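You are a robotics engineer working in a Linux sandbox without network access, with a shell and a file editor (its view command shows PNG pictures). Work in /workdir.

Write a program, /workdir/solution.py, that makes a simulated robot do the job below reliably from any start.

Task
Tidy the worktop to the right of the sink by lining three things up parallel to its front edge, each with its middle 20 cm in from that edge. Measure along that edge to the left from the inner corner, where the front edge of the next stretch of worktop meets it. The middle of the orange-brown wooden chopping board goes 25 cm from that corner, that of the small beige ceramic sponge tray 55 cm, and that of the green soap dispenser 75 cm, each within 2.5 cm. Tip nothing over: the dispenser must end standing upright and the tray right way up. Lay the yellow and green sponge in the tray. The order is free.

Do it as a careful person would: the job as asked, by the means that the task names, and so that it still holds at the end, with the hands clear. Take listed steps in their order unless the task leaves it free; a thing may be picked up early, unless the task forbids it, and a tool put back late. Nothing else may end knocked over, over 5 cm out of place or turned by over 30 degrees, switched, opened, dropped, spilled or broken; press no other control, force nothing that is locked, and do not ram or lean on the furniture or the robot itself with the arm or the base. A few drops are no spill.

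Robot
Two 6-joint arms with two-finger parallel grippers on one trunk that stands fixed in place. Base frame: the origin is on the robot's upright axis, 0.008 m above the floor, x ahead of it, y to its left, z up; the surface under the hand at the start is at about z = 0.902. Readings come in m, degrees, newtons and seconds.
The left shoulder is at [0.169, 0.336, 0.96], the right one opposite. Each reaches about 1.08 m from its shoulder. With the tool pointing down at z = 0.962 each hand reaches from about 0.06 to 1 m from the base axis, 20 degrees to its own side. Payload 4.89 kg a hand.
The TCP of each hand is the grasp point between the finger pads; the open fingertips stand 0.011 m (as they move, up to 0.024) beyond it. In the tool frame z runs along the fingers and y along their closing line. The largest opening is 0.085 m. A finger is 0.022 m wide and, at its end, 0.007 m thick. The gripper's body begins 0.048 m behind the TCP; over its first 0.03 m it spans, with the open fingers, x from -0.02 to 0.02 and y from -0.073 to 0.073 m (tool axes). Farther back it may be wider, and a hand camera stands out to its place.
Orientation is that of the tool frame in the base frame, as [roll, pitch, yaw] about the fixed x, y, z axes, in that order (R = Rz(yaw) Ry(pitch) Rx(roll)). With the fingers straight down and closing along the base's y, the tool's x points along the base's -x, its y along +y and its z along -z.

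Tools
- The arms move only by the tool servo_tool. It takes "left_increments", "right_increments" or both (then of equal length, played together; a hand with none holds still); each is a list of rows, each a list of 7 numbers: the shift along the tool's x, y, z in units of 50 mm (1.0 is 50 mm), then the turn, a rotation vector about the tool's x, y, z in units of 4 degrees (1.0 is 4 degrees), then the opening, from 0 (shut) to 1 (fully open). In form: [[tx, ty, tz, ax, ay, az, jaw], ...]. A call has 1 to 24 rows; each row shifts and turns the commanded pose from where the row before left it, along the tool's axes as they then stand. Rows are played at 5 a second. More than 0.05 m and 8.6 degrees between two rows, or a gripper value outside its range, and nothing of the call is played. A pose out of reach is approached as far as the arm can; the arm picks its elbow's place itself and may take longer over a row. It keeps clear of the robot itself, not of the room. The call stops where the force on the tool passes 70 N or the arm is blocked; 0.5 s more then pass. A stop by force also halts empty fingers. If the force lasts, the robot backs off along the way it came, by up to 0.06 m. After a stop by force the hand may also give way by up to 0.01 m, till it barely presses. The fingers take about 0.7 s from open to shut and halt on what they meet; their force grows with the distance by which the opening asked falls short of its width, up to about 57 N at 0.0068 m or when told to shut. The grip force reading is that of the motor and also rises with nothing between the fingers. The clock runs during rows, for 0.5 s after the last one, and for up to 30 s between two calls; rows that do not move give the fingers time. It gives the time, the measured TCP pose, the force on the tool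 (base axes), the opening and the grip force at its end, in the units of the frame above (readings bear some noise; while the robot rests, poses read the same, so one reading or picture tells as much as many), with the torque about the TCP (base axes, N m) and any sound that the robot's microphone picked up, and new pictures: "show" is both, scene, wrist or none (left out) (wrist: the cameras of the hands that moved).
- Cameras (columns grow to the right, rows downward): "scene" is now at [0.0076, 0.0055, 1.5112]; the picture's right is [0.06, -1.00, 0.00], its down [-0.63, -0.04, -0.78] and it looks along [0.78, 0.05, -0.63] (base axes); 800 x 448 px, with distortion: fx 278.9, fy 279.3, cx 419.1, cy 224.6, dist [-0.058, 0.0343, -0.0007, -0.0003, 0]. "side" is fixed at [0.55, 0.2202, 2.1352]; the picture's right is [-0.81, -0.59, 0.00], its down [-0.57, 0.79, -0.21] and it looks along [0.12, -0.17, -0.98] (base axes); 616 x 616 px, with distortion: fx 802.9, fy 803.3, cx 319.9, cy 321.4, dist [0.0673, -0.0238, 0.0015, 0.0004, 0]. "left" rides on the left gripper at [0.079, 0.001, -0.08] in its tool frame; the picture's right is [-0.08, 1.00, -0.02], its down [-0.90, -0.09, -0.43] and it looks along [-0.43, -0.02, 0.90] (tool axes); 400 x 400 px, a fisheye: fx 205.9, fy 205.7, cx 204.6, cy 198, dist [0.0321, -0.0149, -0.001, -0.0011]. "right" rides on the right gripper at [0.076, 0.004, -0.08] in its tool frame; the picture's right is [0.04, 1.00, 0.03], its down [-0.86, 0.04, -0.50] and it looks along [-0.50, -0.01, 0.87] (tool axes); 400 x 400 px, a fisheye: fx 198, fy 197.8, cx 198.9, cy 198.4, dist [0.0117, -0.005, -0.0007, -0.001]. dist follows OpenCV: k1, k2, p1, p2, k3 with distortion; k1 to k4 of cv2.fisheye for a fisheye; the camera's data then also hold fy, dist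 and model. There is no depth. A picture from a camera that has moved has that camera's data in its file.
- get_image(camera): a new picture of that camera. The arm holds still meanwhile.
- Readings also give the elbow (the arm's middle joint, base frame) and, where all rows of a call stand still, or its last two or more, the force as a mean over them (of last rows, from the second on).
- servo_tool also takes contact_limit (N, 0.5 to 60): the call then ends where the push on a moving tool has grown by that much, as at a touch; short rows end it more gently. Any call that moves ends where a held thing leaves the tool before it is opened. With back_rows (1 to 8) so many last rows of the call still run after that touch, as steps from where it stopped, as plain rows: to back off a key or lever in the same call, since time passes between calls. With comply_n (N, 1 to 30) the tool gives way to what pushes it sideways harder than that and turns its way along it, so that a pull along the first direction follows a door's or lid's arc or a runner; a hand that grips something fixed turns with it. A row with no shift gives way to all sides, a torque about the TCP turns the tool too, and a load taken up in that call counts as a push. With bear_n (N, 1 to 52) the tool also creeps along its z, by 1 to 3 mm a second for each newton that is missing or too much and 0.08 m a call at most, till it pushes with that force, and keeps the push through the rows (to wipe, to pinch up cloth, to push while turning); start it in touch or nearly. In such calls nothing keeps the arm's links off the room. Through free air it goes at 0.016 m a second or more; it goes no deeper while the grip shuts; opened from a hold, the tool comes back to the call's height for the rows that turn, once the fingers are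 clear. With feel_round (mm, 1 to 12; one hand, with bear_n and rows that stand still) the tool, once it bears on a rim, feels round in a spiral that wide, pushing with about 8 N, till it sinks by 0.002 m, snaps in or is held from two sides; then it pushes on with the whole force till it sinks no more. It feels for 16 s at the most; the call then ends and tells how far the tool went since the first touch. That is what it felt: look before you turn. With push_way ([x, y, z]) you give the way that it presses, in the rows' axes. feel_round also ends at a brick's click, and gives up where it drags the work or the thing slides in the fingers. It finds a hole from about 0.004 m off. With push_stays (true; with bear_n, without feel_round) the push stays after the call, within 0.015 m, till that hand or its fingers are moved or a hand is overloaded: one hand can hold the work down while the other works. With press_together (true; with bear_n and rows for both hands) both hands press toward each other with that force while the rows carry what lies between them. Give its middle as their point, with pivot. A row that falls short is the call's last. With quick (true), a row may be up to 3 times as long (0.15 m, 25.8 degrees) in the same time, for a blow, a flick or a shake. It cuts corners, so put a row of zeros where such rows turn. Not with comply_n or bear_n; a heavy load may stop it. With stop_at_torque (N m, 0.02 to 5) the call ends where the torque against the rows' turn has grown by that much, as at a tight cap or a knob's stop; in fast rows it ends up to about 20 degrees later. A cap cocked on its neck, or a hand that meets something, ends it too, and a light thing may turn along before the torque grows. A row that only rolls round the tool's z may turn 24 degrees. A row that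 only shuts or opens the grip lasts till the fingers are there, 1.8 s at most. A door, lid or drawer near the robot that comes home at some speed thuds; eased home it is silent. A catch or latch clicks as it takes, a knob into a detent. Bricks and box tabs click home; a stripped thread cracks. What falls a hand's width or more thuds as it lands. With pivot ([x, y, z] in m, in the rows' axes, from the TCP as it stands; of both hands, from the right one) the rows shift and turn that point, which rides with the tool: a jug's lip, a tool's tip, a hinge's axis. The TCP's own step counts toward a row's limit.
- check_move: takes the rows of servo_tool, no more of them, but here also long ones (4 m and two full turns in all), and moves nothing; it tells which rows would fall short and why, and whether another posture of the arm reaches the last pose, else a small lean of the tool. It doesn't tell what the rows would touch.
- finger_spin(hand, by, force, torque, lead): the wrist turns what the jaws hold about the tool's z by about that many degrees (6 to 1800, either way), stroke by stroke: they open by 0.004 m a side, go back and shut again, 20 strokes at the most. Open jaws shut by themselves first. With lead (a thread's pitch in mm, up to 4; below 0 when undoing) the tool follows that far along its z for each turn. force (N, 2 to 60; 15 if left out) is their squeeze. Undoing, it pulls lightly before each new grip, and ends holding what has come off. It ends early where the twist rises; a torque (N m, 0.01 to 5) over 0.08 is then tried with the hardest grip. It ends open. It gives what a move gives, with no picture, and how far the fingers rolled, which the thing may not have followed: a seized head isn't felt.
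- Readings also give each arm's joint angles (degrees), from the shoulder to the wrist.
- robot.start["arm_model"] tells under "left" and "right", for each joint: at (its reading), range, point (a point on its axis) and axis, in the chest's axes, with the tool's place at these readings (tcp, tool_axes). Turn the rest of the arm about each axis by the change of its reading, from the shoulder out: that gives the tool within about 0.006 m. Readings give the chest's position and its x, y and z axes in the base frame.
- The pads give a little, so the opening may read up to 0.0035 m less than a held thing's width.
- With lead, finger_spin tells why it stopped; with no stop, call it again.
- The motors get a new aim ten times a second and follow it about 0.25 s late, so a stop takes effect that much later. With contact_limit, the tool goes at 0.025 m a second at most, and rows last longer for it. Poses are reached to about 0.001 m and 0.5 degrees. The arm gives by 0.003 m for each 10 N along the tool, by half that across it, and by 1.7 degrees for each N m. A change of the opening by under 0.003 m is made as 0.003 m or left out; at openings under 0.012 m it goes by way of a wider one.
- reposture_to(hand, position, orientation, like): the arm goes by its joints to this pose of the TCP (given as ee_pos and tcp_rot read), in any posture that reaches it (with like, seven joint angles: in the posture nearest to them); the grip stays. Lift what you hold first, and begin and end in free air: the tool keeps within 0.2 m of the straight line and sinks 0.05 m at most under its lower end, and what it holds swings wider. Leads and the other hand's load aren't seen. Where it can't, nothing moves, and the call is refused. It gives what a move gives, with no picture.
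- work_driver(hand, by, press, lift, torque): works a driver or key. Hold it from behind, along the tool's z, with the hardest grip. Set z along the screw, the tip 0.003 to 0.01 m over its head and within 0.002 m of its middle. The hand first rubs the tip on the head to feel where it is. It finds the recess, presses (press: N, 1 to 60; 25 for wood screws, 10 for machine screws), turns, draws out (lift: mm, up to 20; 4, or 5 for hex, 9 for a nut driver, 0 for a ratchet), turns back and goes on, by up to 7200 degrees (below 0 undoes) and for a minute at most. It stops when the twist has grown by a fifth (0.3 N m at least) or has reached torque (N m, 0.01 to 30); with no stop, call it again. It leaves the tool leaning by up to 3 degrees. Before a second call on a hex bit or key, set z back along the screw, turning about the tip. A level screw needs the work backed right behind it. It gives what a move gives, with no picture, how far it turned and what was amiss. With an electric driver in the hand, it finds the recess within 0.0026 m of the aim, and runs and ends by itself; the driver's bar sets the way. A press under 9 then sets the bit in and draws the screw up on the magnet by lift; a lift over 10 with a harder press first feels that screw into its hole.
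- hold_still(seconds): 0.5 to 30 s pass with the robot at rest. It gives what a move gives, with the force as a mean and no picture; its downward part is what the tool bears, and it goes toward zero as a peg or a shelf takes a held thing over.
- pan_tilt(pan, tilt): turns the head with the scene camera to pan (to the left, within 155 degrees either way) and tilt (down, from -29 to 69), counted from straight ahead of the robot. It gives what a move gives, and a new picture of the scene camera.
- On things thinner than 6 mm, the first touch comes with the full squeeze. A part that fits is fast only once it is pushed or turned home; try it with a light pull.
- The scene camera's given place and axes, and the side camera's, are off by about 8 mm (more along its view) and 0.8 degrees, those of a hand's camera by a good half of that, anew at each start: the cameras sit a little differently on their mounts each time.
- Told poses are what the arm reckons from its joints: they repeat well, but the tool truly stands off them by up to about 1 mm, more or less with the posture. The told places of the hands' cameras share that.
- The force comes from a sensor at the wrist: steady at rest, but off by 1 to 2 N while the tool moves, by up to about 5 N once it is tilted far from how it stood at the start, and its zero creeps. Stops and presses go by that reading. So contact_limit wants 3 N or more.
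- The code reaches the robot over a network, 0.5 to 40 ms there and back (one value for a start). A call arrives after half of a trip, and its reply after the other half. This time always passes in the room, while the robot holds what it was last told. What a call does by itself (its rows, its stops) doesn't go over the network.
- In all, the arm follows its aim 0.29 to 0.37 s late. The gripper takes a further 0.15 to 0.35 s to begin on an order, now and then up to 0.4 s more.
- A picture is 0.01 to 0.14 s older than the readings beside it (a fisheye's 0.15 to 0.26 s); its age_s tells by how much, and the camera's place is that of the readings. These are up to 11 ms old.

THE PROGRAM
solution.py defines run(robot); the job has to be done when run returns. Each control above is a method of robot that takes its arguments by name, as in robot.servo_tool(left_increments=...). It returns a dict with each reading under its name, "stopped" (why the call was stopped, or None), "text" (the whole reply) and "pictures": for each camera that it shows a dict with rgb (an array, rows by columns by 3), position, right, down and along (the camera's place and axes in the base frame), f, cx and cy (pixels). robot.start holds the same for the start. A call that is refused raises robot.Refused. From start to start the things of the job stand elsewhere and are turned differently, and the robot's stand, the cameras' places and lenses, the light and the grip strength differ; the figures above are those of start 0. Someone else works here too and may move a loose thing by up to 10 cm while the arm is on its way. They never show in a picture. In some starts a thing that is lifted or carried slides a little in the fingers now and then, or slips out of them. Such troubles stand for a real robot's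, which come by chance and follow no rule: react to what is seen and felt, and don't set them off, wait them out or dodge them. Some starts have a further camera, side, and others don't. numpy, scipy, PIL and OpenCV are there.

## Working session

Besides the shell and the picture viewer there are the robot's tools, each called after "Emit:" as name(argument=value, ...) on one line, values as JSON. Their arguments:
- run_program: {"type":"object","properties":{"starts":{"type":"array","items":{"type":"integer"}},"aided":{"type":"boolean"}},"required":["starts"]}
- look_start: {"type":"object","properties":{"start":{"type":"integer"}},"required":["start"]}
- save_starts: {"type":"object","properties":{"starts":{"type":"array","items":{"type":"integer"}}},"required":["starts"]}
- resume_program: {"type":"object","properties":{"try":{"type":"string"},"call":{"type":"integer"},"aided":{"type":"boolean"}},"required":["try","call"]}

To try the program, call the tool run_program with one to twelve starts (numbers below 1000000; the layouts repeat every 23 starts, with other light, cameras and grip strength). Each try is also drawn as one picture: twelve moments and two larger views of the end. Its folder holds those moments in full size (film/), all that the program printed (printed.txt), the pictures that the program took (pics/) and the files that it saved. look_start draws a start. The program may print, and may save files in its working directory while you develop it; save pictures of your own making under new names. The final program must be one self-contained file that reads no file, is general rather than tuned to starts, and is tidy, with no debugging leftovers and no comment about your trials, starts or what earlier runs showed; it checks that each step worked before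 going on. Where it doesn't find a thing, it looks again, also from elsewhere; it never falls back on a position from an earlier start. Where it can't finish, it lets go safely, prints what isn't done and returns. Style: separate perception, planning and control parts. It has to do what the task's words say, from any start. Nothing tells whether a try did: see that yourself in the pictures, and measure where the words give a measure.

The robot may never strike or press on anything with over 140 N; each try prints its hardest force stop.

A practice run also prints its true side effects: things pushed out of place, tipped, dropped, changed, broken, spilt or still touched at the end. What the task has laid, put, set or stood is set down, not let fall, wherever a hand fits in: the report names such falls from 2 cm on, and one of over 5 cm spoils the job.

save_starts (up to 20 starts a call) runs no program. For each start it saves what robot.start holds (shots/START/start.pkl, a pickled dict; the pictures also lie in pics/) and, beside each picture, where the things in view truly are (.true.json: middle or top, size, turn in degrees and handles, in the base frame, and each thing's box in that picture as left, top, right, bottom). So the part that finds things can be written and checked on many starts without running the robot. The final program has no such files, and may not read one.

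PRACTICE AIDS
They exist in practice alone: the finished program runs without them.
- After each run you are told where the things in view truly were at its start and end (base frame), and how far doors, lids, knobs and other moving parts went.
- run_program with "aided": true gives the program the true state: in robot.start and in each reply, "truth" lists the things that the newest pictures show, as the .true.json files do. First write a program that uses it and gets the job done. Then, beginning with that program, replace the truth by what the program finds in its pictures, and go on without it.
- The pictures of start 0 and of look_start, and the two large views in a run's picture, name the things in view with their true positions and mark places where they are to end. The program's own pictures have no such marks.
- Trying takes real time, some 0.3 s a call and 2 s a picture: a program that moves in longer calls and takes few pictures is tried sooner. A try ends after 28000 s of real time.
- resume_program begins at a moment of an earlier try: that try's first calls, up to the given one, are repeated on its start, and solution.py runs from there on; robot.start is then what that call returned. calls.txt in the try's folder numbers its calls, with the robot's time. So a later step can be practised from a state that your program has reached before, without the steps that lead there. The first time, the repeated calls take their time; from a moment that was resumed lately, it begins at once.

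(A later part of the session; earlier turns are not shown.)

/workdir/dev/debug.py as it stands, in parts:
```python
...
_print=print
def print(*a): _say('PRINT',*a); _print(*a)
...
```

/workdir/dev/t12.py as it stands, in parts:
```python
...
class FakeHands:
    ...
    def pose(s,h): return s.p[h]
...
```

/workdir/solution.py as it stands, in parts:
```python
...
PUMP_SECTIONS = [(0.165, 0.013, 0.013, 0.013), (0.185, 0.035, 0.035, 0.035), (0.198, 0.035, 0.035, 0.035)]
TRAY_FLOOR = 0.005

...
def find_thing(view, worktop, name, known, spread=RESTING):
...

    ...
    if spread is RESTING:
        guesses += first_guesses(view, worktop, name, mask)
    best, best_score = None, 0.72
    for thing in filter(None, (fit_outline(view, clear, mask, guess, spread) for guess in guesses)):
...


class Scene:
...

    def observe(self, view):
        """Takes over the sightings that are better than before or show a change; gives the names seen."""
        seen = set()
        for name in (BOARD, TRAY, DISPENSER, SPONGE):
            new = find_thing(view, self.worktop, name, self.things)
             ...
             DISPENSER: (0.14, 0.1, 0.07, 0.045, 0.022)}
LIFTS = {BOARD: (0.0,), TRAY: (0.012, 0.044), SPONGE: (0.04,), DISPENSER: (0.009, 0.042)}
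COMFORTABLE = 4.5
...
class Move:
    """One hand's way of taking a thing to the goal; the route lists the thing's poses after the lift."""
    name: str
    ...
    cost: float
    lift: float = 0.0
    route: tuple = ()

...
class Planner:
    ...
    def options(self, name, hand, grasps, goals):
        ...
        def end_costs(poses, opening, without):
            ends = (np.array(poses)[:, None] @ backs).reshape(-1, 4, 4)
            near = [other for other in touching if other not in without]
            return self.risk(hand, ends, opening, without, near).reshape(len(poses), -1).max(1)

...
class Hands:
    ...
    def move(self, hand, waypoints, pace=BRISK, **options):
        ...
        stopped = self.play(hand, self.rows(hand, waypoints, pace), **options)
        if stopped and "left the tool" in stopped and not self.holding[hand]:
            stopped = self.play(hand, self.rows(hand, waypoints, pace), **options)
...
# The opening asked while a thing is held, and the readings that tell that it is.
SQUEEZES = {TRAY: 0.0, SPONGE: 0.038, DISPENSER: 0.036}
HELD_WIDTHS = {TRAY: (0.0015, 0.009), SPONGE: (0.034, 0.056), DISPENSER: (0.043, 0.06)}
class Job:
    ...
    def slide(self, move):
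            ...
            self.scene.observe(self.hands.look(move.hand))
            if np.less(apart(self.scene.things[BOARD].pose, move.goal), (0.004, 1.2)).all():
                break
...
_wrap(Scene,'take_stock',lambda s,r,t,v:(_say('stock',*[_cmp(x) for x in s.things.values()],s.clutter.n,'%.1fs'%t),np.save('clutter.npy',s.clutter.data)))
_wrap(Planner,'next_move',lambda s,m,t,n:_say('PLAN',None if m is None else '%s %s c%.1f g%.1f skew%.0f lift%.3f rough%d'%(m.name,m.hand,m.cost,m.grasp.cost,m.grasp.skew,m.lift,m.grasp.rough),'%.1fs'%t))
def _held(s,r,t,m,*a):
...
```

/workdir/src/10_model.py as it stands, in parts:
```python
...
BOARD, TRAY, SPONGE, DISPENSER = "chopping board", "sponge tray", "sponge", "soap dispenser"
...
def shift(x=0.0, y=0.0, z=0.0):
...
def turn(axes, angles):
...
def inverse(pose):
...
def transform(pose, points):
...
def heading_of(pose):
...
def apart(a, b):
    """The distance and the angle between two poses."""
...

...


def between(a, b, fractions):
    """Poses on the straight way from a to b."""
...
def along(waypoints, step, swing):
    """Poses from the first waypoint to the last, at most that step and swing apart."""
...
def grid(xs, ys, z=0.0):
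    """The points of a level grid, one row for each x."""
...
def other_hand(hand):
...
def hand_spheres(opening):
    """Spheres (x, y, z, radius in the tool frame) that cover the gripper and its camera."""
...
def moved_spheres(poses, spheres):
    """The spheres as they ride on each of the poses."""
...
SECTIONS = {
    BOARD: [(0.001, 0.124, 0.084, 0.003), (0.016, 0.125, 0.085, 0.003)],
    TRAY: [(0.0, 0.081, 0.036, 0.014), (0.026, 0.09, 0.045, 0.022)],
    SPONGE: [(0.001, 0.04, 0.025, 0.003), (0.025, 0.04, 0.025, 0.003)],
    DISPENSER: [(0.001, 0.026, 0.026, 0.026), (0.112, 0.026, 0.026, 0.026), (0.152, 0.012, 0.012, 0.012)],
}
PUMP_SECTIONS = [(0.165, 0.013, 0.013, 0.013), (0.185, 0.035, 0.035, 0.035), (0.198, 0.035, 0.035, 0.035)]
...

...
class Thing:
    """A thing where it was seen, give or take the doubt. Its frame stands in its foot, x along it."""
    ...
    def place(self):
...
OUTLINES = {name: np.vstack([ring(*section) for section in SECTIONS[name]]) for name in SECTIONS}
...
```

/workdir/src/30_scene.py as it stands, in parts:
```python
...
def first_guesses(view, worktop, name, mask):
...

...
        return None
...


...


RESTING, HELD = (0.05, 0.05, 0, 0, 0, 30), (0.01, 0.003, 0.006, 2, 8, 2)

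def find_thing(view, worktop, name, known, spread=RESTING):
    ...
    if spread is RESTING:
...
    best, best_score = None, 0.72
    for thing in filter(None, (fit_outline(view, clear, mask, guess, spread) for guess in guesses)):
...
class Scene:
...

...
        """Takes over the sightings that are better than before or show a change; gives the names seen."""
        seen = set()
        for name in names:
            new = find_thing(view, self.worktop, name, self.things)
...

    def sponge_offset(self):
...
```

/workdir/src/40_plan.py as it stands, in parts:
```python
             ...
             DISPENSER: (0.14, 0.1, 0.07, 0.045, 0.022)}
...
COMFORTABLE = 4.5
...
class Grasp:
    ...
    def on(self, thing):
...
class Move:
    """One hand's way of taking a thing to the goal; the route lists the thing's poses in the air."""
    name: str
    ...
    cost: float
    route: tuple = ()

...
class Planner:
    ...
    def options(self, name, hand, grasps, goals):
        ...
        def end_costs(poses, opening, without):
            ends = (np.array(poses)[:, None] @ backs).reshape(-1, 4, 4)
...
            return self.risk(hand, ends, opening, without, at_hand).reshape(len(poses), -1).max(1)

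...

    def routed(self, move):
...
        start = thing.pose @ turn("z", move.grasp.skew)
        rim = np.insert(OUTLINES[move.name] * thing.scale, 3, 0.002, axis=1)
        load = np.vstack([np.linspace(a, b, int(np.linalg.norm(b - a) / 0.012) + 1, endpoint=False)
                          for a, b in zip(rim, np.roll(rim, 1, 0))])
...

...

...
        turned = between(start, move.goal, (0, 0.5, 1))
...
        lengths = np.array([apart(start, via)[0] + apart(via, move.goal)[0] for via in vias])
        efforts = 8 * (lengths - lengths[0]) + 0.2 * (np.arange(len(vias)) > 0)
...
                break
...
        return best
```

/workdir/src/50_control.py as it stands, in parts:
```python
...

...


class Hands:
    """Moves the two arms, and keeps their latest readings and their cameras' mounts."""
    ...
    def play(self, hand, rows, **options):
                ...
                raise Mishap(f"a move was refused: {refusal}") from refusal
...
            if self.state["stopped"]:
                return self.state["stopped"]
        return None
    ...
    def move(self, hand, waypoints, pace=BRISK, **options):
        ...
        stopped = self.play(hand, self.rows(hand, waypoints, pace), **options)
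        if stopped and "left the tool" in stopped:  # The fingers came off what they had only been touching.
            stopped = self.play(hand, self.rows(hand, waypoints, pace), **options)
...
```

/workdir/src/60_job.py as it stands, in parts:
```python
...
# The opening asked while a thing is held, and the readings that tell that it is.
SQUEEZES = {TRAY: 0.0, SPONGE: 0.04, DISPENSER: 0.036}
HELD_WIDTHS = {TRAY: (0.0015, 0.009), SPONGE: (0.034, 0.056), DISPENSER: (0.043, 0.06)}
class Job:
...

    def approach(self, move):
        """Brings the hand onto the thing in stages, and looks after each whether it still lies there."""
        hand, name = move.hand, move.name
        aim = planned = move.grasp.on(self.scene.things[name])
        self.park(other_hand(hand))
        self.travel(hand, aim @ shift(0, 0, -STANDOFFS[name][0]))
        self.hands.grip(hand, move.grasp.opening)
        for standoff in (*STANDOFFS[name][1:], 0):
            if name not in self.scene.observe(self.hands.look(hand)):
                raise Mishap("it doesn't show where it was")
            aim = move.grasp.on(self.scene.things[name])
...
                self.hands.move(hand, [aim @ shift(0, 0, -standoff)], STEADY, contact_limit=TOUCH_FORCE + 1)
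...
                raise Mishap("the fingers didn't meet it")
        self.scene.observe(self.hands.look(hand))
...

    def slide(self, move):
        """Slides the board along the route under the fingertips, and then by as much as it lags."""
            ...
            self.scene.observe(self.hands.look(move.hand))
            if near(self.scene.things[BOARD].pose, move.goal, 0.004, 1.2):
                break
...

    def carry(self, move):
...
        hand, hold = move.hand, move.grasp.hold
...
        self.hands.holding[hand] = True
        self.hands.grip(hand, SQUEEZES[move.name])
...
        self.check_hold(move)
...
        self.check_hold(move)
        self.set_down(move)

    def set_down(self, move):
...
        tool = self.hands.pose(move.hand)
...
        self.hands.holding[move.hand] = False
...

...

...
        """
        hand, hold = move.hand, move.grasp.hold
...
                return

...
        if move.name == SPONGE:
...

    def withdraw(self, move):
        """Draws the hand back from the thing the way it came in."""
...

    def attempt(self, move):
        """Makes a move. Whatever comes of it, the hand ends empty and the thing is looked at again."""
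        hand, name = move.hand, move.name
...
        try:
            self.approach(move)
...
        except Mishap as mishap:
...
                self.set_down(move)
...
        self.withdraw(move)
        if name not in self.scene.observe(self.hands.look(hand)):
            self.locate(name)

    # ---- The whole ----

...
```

Emit:
run_program(starts=[22,14,15,19,10], aided=true)

```text
start 22: the program ran to its end; ended at 270 s after 211 calls; force stops 0; side effects: sponge is still touched; picture: runs/009_start22/film.png
truly, at the start (base frame, m): soap dispenser middle [0.794, 0.26, 0.986], turned 35.0 degrees; sink worktop top [0.39, -0.068, 0.902], turned -88.0 degrees; wooden chopping board middle [0.394, -0.191, 0.911], turned -68.0 degrees; sponge tray middle [0.573, 0.206, 0.915], turned -84.0 degrees; sponge middle [0.737, -0.046, 0.915]; soap dispenser pump middle [0.786, 0.255, 1.091], slid to -0.0 (shut 0.0, open 0.013); whisk middle [0.629, -0.077, 0.917], turned -100.0 degrees; worktop socket left switch middle [0.877, -0.406, 1.13], turned to 10.0 degrees (shut -10.0, open 10.0); worktop socket right switch middle [0.878, -0.428, 1.13], turned to 10.0 degrees (shut -10.0, open 10.0)
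truly, at the end (base frame, m): soap dispenser middle [0.794, 0.26, 0.986], turned 35.0 degrees; sink worktop top [0.39, -0.068, 0.902], turned -88.0 degrees; wooden chopping board middle [0.394, -0.191, 0.911], turned -68.0 degrees; sponge tray middle [0.578, 0.133, 0.915], turned -87.0 degrees; sponge middle [0.566, 0.142, 0.927]; whisk middle [0.629, -0.077, 0.917], turned -100.0 degrees; soap dispenser pump middle [0.786, 0.255, 1.091], slid to -0.0 (shut 0.0, open 0.013); dish brush middle [0.774, 0.513, 0.924], turned -77.0 degrees
truly, parts that move: soap dispenser pump slides from 0 (shut) to 13 (open) mm: -0 at the start, -0 to -0 on the way, -0 at the end; worktop socket left switch turns from -10 (shut) to 10 (open) degrees: 10 at the start, 10 to 10 on the way, 10 at the end; worktop socket right switch turns from -10 (shut) to 10 (open) degrees: 10 at the start, 10 to 10 on the way, 10 at the end; mixer tap spout turns from 0 (shut) to 60 (open) degrees: 42 at the start, 42 to 42 on the way, 42 at the end; tap lever turns from 0 (shut) to 40 (open) degrees: 0 at the start, 0 to 0 on the way, 0 at the end
pitch 0 A. B. C. D. A. B. C. D. A. B. C. D. A. B. C. D.

start 14: the program ran to its end; ended at 315 s after 246 calls; force stops 0; side effects: sponge is still touched; picture: runs/009_start14/film.png
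truly, at the start (base frame, m): soap dispenser middle [0.921, 0.185, 0.989], turned 154.0 degrees; sink worktop top [0.524, -0.133, 0.906], turned -93.0 degrees; wooden chopping board middle [0.494, -0.211, 0.914], turned -73.0 degrees; sponge tray middle [0.707, 0.118, 0.919], turned -89.0 degrees; sponge middle [0.816, 0.046, 0.919]; whisk middle [0.731, -0.241, 0.92], turned -39.0 degrees
truly, at the end (base frame, m): soap dispenser middle [0.921, 0.185, 0.989], turned 154.0 degrees; sink worktop top [0.524, -0.133, 0.906], turned -93.0 degrees; wooden chopping board middle [0.494, -0.211, 0.914], turned -73.0 degrees; sponge tray middle [0.703, 0.124, 0.919], turned -85.0 degrees; sponge middle [0.705, 0.124, 0.933]; soap dispenser pump middle [0.93, 0.181, 1.094], slid to -0.0 (shut 0.0, open 0.013); whisk middle [0.731, -0.241, 0.92], turned -39.0 degrees; dish brush middle [0.934, 0.444, 0.928], turned -89.0 degrees
truly, parts that move: soap dispenser pump slides from 0 (shut) to 13 (open) mm: -0 at the start, -0 to -0 on the way, -0 at the end
pitch 15 A. B. C. D!x. A!x. B. C. D!x. A. B. C. D!x. A. B. C. D!x.

start 15: the program ran to its end; ended at 301 s after 238 calls; force stops 0; side effects: sponge is still touched; picture: runs/009_start15/film.png
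truly, at the start (base frame, m): soap dispenser middle [0.823, 0.33, 0.999], turned -105.0 degrees; sink worktop top [0.493, -0.026, 0.915], turned -91.0 degrees; wooden chopping board middle [0.469, -0.111, 0.924], turned -71.0 degrees; sponge tray middle [0.692, 0.276, 0.928], turned -87.0 degrees; sponge middle [0.82, 0.182, 0.928]; soap dispenser pump middle [0.825, 0.34, 1.103], slid to -0.0 (shut 0.0, open 0.013); whisk middle [0.756, -0.072, 0.929], turned -147.0 degrees
truly, at the end (base frame, m): soap dispenser middle [0.823, 0.33, 0.999], turned -105.0 degrees; sink worktop top [0.493, -0.026, 0.915], turned -91.0 degrees; wooden chopping board middle [0.469, -0.111, 0.924], turned -71.0 degrees; sponge tray middle [0.699, 0.263, 0.928], turned -86.0 degrees; sponge middle [0.691, 0.264, 0.938]; soap dispenser pump middle [0.825, 0.34, 1.103], slid to -0.0 (shut 0.0, open 0.013); whisk middle [0.756, -0.072, 0.929], turned -147.0 degrees; dish brush middle [0.907, 0.598, 0.937], turned -93.0 degrees
truly, parts that move: soap dispenser pump slides from 0 (shut) to 13 (open) mm: -0 at the start, -0 to -0 on the way, -0 at the end
pitch 15 A. B. C. D. A!x!y. B. C!x. D. A. B. C. D!x. A. B. C. D.

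start 19: the program ran to its end; ended at 289 s after 232 calls; force stops 0; side effects: sponge is still touched; picture: runs/009_start19/film.png
truly, at the start (base frame, m): soap dispenser middle [0.865, 0.105, 0.993], turned -167.0 degrees; sink worktop top [0.403, -0.137, 0.91], turned -95.0 degrees; wooden chopping board middle [0.381, -0.244, 0.918], turned -75.0 degrees; sponge tray middle [0.663, 0.093, 0.923], turned -91.0 degrees; sponge middle [0.83, -0.029, 0.923]; whisk middle [0.645, -0.266, 0.924], turned -132.0 degrees; soap dispenser pump middle [0.874, 0.107, 1.098], slid to -0.0 (shut 0.0, open 0.013)
truly, at the end (base frame, m): soap dispenser middle [0.865, 0.105, 0.993], turned -167.0 degrees; sink worktop top [0.403, -0.137, 0.91], turned -95.0 degrees; wooden chopping board middle [0.381, -0.244, 0.918], turned -75.0 degrees; sponge tray middle [0.667, 0.081, 0.923], turned -91.0 degrees; sponge middle [0.667, 0.082, 0.94]; soap dispenser pump middle [0.874, 0.107, 1.098], slid to -0.0 (shut 0.0, open 0.013); whisk middle [0.645, -0.266, 0.924], turned -132.0 degrees; dish brush middle [0.859, 0.441, 0.932], turned -101.0 degrees; worktop socket left switch middle [0.846, -0.532, 1.137], turned to 10.0 degrees (shut -10.0, open 10.0); worktop socket right switch middle [0.843, -0.554, 1.137], turned to 10.0 degrees (shut -10.0, open 10.0)
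truly, parts that move: soap dispenser pump slides from 0 (shut) to 13 (open) mm: -0 at the start, -0 to -0 on the way, -0 at the end; mixer tap spout turns from 0 (shut) to 60 (open) degrees: 42 at the start, 42 to 42 on the way, 42 at the end; worktop socket left switch turns from -10 (shut) to 10 (open) degrees: 10 at the start, 10 to 10 on the way, 10 at the end; worktop socket right switch turns from -10 (shut) to 10 (open) degrees: 10 at the start, 10 to 10 on the way, 10 at the end
pitch 15 A. B. C. D!x. A. B. C. D. A. B. C. D!x!y. A. B. C. D.

start 10: the program ran to its end; ended at 284 s after 211 calls; force stops 0; side effects: sponge is still touched; picture: runs/009_start10/film.png
truly, at the start (base frame, m): soap dispenser middle [0.744, 0.257, 1.001], turned 179.0 degrees; sink worktop top [0.455, -0.069, 0.918], turned -94.0 degrees; wooden chopping board middle [0.487, -0.266, 0.926], turned -74.0 degrees; sponge tray middle [0.66, 0.124, 0.931], turned -90.0 degrees; sponge middle [0.83, -0.265, 0.931]; whisk middle [0.675, -0.161, 0.932], turned -93.0 degrees
truly, at the end (base frame, m): soap dispenser middle [0.744, 0.257, 1.001], turned 179.0 degrees; sink worktop top [0.455, -0.069, 0.918], turned -94.0 degrees; wooden chopping board middle [0.487, -0.266, 0.926], turned -74.0 degrees; sponge tray middle [0.661, 0.122, 0.931], turned -89.0 degrees; sponge middle [0.67, 0.122, 0.943]; soap dispenser pump middle [0.754, 0.256, 1.106], slid to -0.0 (shut 0.0, open 0.013); whisk middle [0.675, -0.161, 0.932], turned -93.0 degrees; dish brush middle [0.898, 0.495, 0.94], turned -101.0 degrees; mixer tap spout middle [0.839, 0.703, 1.18], turned to 42.0 degrees (shut 0.0, open 60.0)
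truly, parts that move: mixer tap spout turns from 0 (shut) to 60 (open) degrees: 42 at the start, 42 to 42 on the way, 42 at the end; worktop socket left switch turns from -10 (shut) to 10 (open) degrees: 10 at the start, 10 to 10 on the way, 10 at the end; worktop socket right switch turns from -10 (shut) to 10 (open) degrees: 10 at the start, 10 to 10 on the way, 10 at the end; soap dispenser pump slides from 0 (shut) to 13 (open) mm: -0 at the start, -0 to -0 on the way, -0 at the end
pitch 0 A. B. C. D. A. B. C. D. A. B. C. D. A. B. C. D.
```

```bash
cd /workdir && python - <<'EOF'
p='src/30_scene.py'; s=open(p).read()
s=s.replace('''RESTING, HELD =''','''def offset_over(thing, support):
    """A thing's pose in the frame of another, or None unless both are known and it is over that one."""
    if thing is None or support is None:
        return None
    offset = inverse(support.pose) @ thing.pose
    return offset if (np.abs(offset[:2, 3]) < SECTIONS[support.name][-1][1:3]).all() else None


def at_rest(thing, worktop, known):
    """The thing, put level on what is under it."""
    level = worktop[2, 3]
    for support, height in ((BOARD, SECTIONS[BOARD][-1][0]), (TRAY, TRAY_FLOOR)):
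        if thing.name == SPONGE and offset_over(thing, known.get(support)) is not None:
            level += height
    return replace(thing, pose=shift(*thing.place[:2], level) @ turn("z", heading_of(thing.pose)))


RESTING, HELD =''')
s=s.replace('''        guesses += first_guesses(view, worktop, name, mask)
''','''        guesses = [at_rest(guess, worktop, known) for guess in (*guesses, *first_guesses(view, worktop, name, mask))]
''')
a=s.index('    def sponge_offset')
s=s[:a]+'''    def sponge_offset(self):
        return offset_over(self.things.get(SPONGE), self.things.get(TRAY))


'''
s=s.replace('''    def observe(self, view):
        """Takes over the sightings that are better than before or show a change; gives the names seen."""
        seen = set()
        for name in (BOARD, TRAY, DISPENSER, SPONGE):''','''    def observe(self, view, names=(BOARD, TRAY, DISPENSER, SPONGE)):
        """Takes over the sightings that are better than before or show a change; gives the names seen."""
        seen = set()
        for name in names:''')
open(p,'w').write(s)

p='src/40_plan.py'; s=open(p).read()
s=s.replace('LIFTS = {BOARD: (0.0,), TRAY: (0.012, 0.044), SPONGE: (0.04,), DISPENSER: (0.009, 0.042)}','''# How high each thing is carried over the bare worktop, and over what lies on it.
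LIFTS = {BOARD: (0.0, 0.0), TRAY: (0.012, 0.044), SPONGE: (0.016, 0.04), DISPENSER: (0.009, 0.042)}''')
s=s.replace('''    lift: float = 0.0
    route: tuple = ()''','''    route: tuple = ()''').replace("the route lists the thing's poses after the lift","the route lists the thing's poses in the air")
a=s.index('    def routed')
s=s[:a]+'''    def routed(self, move):
        """The move with its best route: low, and rather round what is in the way than over it; or None."""
        thing, carried, (low, high) = self.scene.things[move.name], self.carried(move.name), LIFTS[move.name]
        start = thing.pose @ turn("z", move.grasp.skew)
        rim = np.insert(OUTLINES[move.name] * thing.scale, 3, 0.002, axis=1)
        load = np.vstack([np.linspace(a, b, int(np.linalg.norm(b - a) / 0.012) + 1, endpoint=False)
                          for a, b in zip(rim, np.roll(rim, 1, 0))])
        gripper = moved_spheres(move.grasp.hold[None], hand_spheres(min(move.grasp.opening, 0.05)))[0]

        def crowding(poses):
            return np.maximum(*(self.crowding(moved_spheres(poses, part), carried, hard=False)
                                for part in (load, gripper)))

        spots = transform(self.scene.worktop, grid(np.arange(0.1, 0.56, 0.07), np.arange(0.2, 0.88, 0.07)))
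        turned = between(start, move.goal, (0, 0.5, 1))
        vias = [turned[1]] + [shift(*(spot - pose[:3, 3])) @ pose for spot in spots.reshape(-1, 3) for pose in turned]
        lengths = np.array([apart(start, via)[0] + apart(via, move.goal)[0] for via in vias])
        efforts = 8 * (lengths - lengths[0]) + 0.2 * (np.arange(len(vias)) > 0)
        best, bar = None, 12.0
        for index in np.argsort(efforts):
            if efforts[index] > bar:
                break
            route = along([start, vias[index], move.goal], 0.022, 8)
            route[:, 2, 3] = self.scene.worktop[2, 3] + low
            low_crowding = crowding(route)
            hop = ndimage.binary_dilation(low_crowding > crowding(shift(0, 0, high - low) @ route) + 0.8)
            route[hop, 2, 3] += high - low
            nearness = crowding(route) if hop.any() else low_crowding
            cost = efforts[index] + np.maximum(0, nearness - max(nearness[-1], nearness[0] / 2)).sum() / 2
            cost += hop.sum() * (0.12 if move.name == SPONGE else 0.3)
            if cost < bar:
                cost += self.risk(move.hand, route @ move.grasp.hold, move.grasp.opening, carried).mean()
            if cost < bar:
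                best, bar = replace(move, cost=move.cost + cost, route=tuple(route)), cost - 0.3
        return best


'''
open(p,'w').write(s)

p='src/50_control.py'; s=open(p).read()
s=s.replace('''class Hands:''','''class Displaced(Mishap):
    """A thing is no longer where the step took it to be."""


class Hands:''')
s=s.replace('''            if self.state["stopped"]:
                return''','''            if "left the tool" in (self.state["stopped"] or "") and self.holding[hand]:
                self.holding[hand] = False
                raise Displaced("it slipped out of the fingers")
            if self.state["stopped"]:
                return''').replace(''' in stopped and not self.holding[hand]:''',''' in stopped:  # The fingers came off what they had only been touching.''')
open(p,'w').write(s)

p='src/60_job.py'; s=open(p).read()
a=s.index('    def approach'); b=s.index('    def slide')
s=s[:a]+'''    def approach(self, move):
        """Brings the hand onto the thing in stages, and looks after each whether it still lies there."""
        hand, name = move.hand, move.name
        aim = planned = move.grasp.on(self.scene.things[name])
        self.park(other_hand(hand))
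        self.travel(hand, aim @ shift(0, 0, -STANDOFFS[name][0]))
        self.hands.grip(hand, move.grasp.opening)
        for standoff in (*STANDOFFS[name][1:], 0):
            if name not in self.scene.observe(self.hands.look(hand)):
                raise Mishap("it doesn't show where it was")
            aim = move.grasp.on(self.scene.things[name])
            if not near(aim, planned, 0.02, 10):
                raise Displaced("it lies elsewhere now")
            if standoff or name != BOARD:
                self.hands.move(hand, [aim @ shift(0, 0, -standoff)], STEADY, contact_limit=TOUCH_FORCE + 1)
            elif not self.hands.feel_for(hand, aim @ shift(0, 0, 0.007)):
                raise Mishap("the fingers didn't meet it")
        self.scene.observe(self.hands.look(hand))
        if not near(move.grasp.on(self.scene.things[name]), aim, 0.012, 10):
            raise Displaced("it lies elsewhere now")

'''+s[b:]
s=s.replace("np.less(apart(self.scene.things[BOARD].pose, move.goal), (0.004, 1.2)).all()","near(self.scene.things[BOARD].pose, move.goal, 0.004, 1.2)")
a=s.index('    def carry'); b=s.index('    def withdraw')
s=s[:a]+'''    def carry(self, move):
        """Takes the thing up, carries it along the route and sets it down at the goal."""
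        hand, hold = move.hand, move.grasp.hold
        lift = move.route[0][2, 3] - self.scene.things[move.name].place[2]
        self.hands.holding[hand] = True
        self.hands.grip(hand, SQUEEZES[move.name])
        self.hands.move(hand, [shift(0, 0, lift) @ self.hands.pose(hand)], GENTLE)
        self.check_hold(move)
        self.hands.move(hand, [pose @ hold for pose in move.route[1:]], STEADY)
        self.check_hold(move)
        self.set_down(move)

    def set_down(self, move):
        """Lowers what the hand holds till it stands."""
        tool = self.hands.pose(move.hand)
        held = Thing(move.name, tool @ inverse(move.grasp.hold))
        drop = held.place[2] - at_rest(held, self.scene.worktop, self.scene.things).place[2]
        beyond = -0.003 if move.name == SPONGE else 0.003  # The squeezed sponge bulges downward.
        self.hands.holding[move.hand] = False
        self.hands.feel_for(move.hand, shift(0, 0, -drop - beyond) @ tool)

    def let_go_of_sponge(self, move):
        """Foam clings to the pads, so the fingers wipe it off and rise only a little till it is seen lying.

        They open no wider than the tray allows while they are in it.
        """
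        hand, hold = move.hand, move.grasp.hold
        lying = at_rest(Thing(SPONGE, self.hands.pose(hand) @ inverse(hold)), self.scene.worktop, self.scene.things)
        for twist in (5, 12, 12, 15):
            wipe = [(0, 0), (0.011, twist), (-0.009, -twist), (0, 0)]
            self.hands.grip(hand, 0.057)
            self.hands.move(hand, [lying.pose @ shift(x, 0, -0.002) @ turn("z", angle) @ hold for x, angle in wipe]
                            + [lying.pose @ shift(0, 0, 0.013) @ hold], (0.008, 4))
            self.hands.grip(hand, 0.07)
            self.hands.move(hand, [lying.pose @ shift(0, 0, 0.021) @ hold], STEADY)
            self.scene.things[SPONGE] = lying
            if SPONGE in self.scene.observe(self.hands.look(hand)) and self.scene.things[SPONGE].scale < 1.07:
                return

    def let_go(self, move):
        if move.name == SPONGE:
            self.let_go_of_sponge(move)
        else:
            self.hands.grip(move.hand, move.grasp.opening)

'''+s[b:]
a=s.index('    def attempt'); b=s.index('    # ---- The whole')
s=s[:a]+'''    def attempt(self, move):
        """Makes a move. Whatever comes of it, the hand ends empty and the thing is looked at again."""
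        hand, name = move.hand, move.name
        aim, in_touch = move.grasp.on(self.scene.things[name]), False
        self.attempts[name] += 1
        try:
            self.approach(move)
            in_touch = True
            (self.slide if name == BOARD else self.carry)(move)
            self.placings[name] += 1
        except Mishap as mishap:
            print(f"Starting again with the {name}: {mishap}")
            if not isinstance(mishap, Displaced):
                self.planner.failures.append((name, hand, aim))
            if self.hands.holding[hand]:
                self.set_down(move)
        if in_touch:
            self.scene.things[name] = Thing(name, self.hands.pose(hand) @ inverse(move.grasp.hold))
            self.let_go(move)
        self.withdraw(move)
        if name not in self.scene.observe(self.hands.look(hand)):
            self.locate(name)

'''+s[b:]
s=s.replace("SPONGE: 0.038,","SPONGE: 0.04,")
open(p,'w').write(s)
p='src/10_model.py'; s=open(p).read()
s=s.replace('''def between(a, b''','''def near(a, b, distance, angle):
    return np.less(apart(a, b), (distance, angle)).all()


def between(a, b''').replace("TRAY_FLOOR = 0.005","TRAY_FLOOR = 0.0045")
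open(p,'w').write(s)
p='src/40_plan.py'; s=open(p).read()
s=s.replace("near = [other for other in touching if other not in without]","at_hand = [other for other in touching if other not in without]").replace("opening, without, near)","opening, without, at_hand)")
open(p,'w').write(s)
EOF
sed -i "s/m.lift\*1000/sum(p[2,3]-F[2,3]>.03 for p in m.route)/" dev/t12.py
sed -i "s/lift%.3f/hop%d/; s/m.grasp.skew,m.lift/m.grasp.skew,sum(p[2,3]-s.scene.worktop[2,3]>.03 for p in m.route)/" dev/debug.py
timeout 570 python dev/t12.py 0 1 | sed 's/oard r c0..(g0.0) L0 w33 0s | //'
cat > dev/e6.py <<'EOF'
def _run(robot):
    job=Job(robot); job.survey()
    for k in range(3):
        g=job.scene.worktop@shift(*((0.2,0.75) if k%2==0 else (0.14,0.86)))
        m=job.planner.best_move(DISPENSER,[g@turn('z',a) for a in range(0,360,15)])
        if m is None: _print('no plan'); break
        job.attempt(m)
EOF
cat src/*.py dev/debug.py > solution.py
```

```text
0 tray l c0.6(g0.0) L0 w33 0s | onge* r c3.5(g1.5) L0 w23 1s | onge l c1.6(g0.1) L6 w23 1s | nser l c0.3(g0.0) L0 w33 0s
1 tray l c0.7(g0.0) L0 w33 0s | onge r c2.8(g0.6) L6 w23 1s | nser l c0.3(g0.0) L0 w33 1s
2 tray l c0.8(g0.0) L0 w33 0s | onge* r c3.9(g1.0) L0 w23 1s | onge r c1.7(g0.1) L6 w13 2s | nser l c0.3(g0.0) L0 w33 0s
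3 tray l c1.0(g0.0) L0 w33 0s | onge* r c1.8(g0.0) L0 w23 9s | onge* r c1.5(g0.0) L0 w13 7s | onge r c2.9(g0.0) L14 w13 5s | nser l c0.3(g0.0) L0 w33 0s
4 tray l c0.5(g0.0) L0 w33 0s | onge* r c2.2(g0.1) L0 w23 9s | onge l c1.8(g0.0) L7 w33 1s | nser l c0.3(g0.0) L0 w34 0s
5 tray l c0.5(g0.0) L0 w33 0s | onge r c2.7(g0.1) L7 w33 5s | nser l c0.3(g0.0) L0 w34 1s
6 tray l c0.5(g0.0) L0 w33 0s | onge l c2.0(g0.1) L7 w33 1s | nser l c0.3(g0.0) L0 w33 0s
7 tray l c0.5(g0.0) L0 w33 0s | onge* r c3.2(g0.3) L3 w23 12s | onge l c1.6(g0.0) L7 w33 1s | nser l c0.3(g0.0) L0 w34 0s
8 tray r c0.5(g0.0) L0 w33 0s | onge r c2.8(g0.1) L7 w33 6s | nser r c0.3(g0.0) L0 w33 0s
9 nser l c0.3(g0.0) L0 w34 16s | tray r c5.3(g0.0) L11 w33 16s | onge r c2.0(g0.0) L7 w33 1s
10 tray l c0.5(g0.0) L0 w33 0s | onge* r c2.3(g0.1) L0 w22 11s | onge r c1.9(g0.0) L9 w13 2s | nser l c0.3(g0.0) L0 w33 1s
11 tray l c0.5(g0.0) L0 w33 0s | onge* l c3.3(g1.1) L0 w43 1s | onge l c1.6(g0.1) L6 w23 0s | nser l c0.3(g0.0) L0 w33 0s
12 tray l c4.4(g0.0) L4 w33 13s | onge* r c1.8(g0.0) L0 w23 9s | onge r c2.5(g0.0) L14 w13 5s | nser l c0.5(g0.0) L0 w34 0s
13 tray l c0.7(g0.0) L0 w33 0s | onge* r c2.5(g0.1) L0 w22 9s | onge l c1.6(g0.0) L7 w33 0s | nser l c0.3(g0.0) L0 w34 0s
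14 tray l c1.2(g0.0) L0 w33 0s | onge l c2.0(g0.1) L7 w33 2s | nser l c0.3(g0.0) L0 w33 1s
15 tray l c0.5(g0.0) L0 w33 0s | onge l c1.7(g0.1) L7 w33 1s | nser l c0.3(g0.0) L0 w33 0s
16 tray l c0.5(g0.0) L0 w33 0s | onge l c2.1(g0.3) L6 w23 0s | nser l c0.3(g0.0) L0 w34 0s
17 tray l c0.5(g0.0) L0 w33 0s | onge* r c3.1(g1.0) L0 w33 1s | onge r c1.3(g0.0) L7 w13 1s | nser l c0.3(g0.0) L0 w34 0s
18 tray l c0.5(g0.0) L0 w33 0s | onge* r c3.4(g1.3) L0 w23 1s | onge r c2.2(g0.0) L8 w13 3s | nser l c0.3(g0.0) L0 w33 1s
19 tray l c0.5(g0.0) L0 w33 0s | onge r c1.9(g0.1) L6 w33 0s | nser l c0.4(g0.0) L0 w34 0s
20 tray l c0.5(g0.0) L0 w33 0s | onge r c3.2(g0.6) L6 w23 1s | nser l c0.3(g0.0) L0 w33 0s
21 tray l c0.5(g0.0) L0 w33 0s | onge r c2.3(g0.0) L11 w33 5s | nser r c0.7(g0.0) L0 w33 0s
22 tray l c0.5(g0.0) L0 w33 0s | onge l c3.0(g0.0) L14 w23 8s | nser r c0.5(g0.0) L0 w33 1s
```

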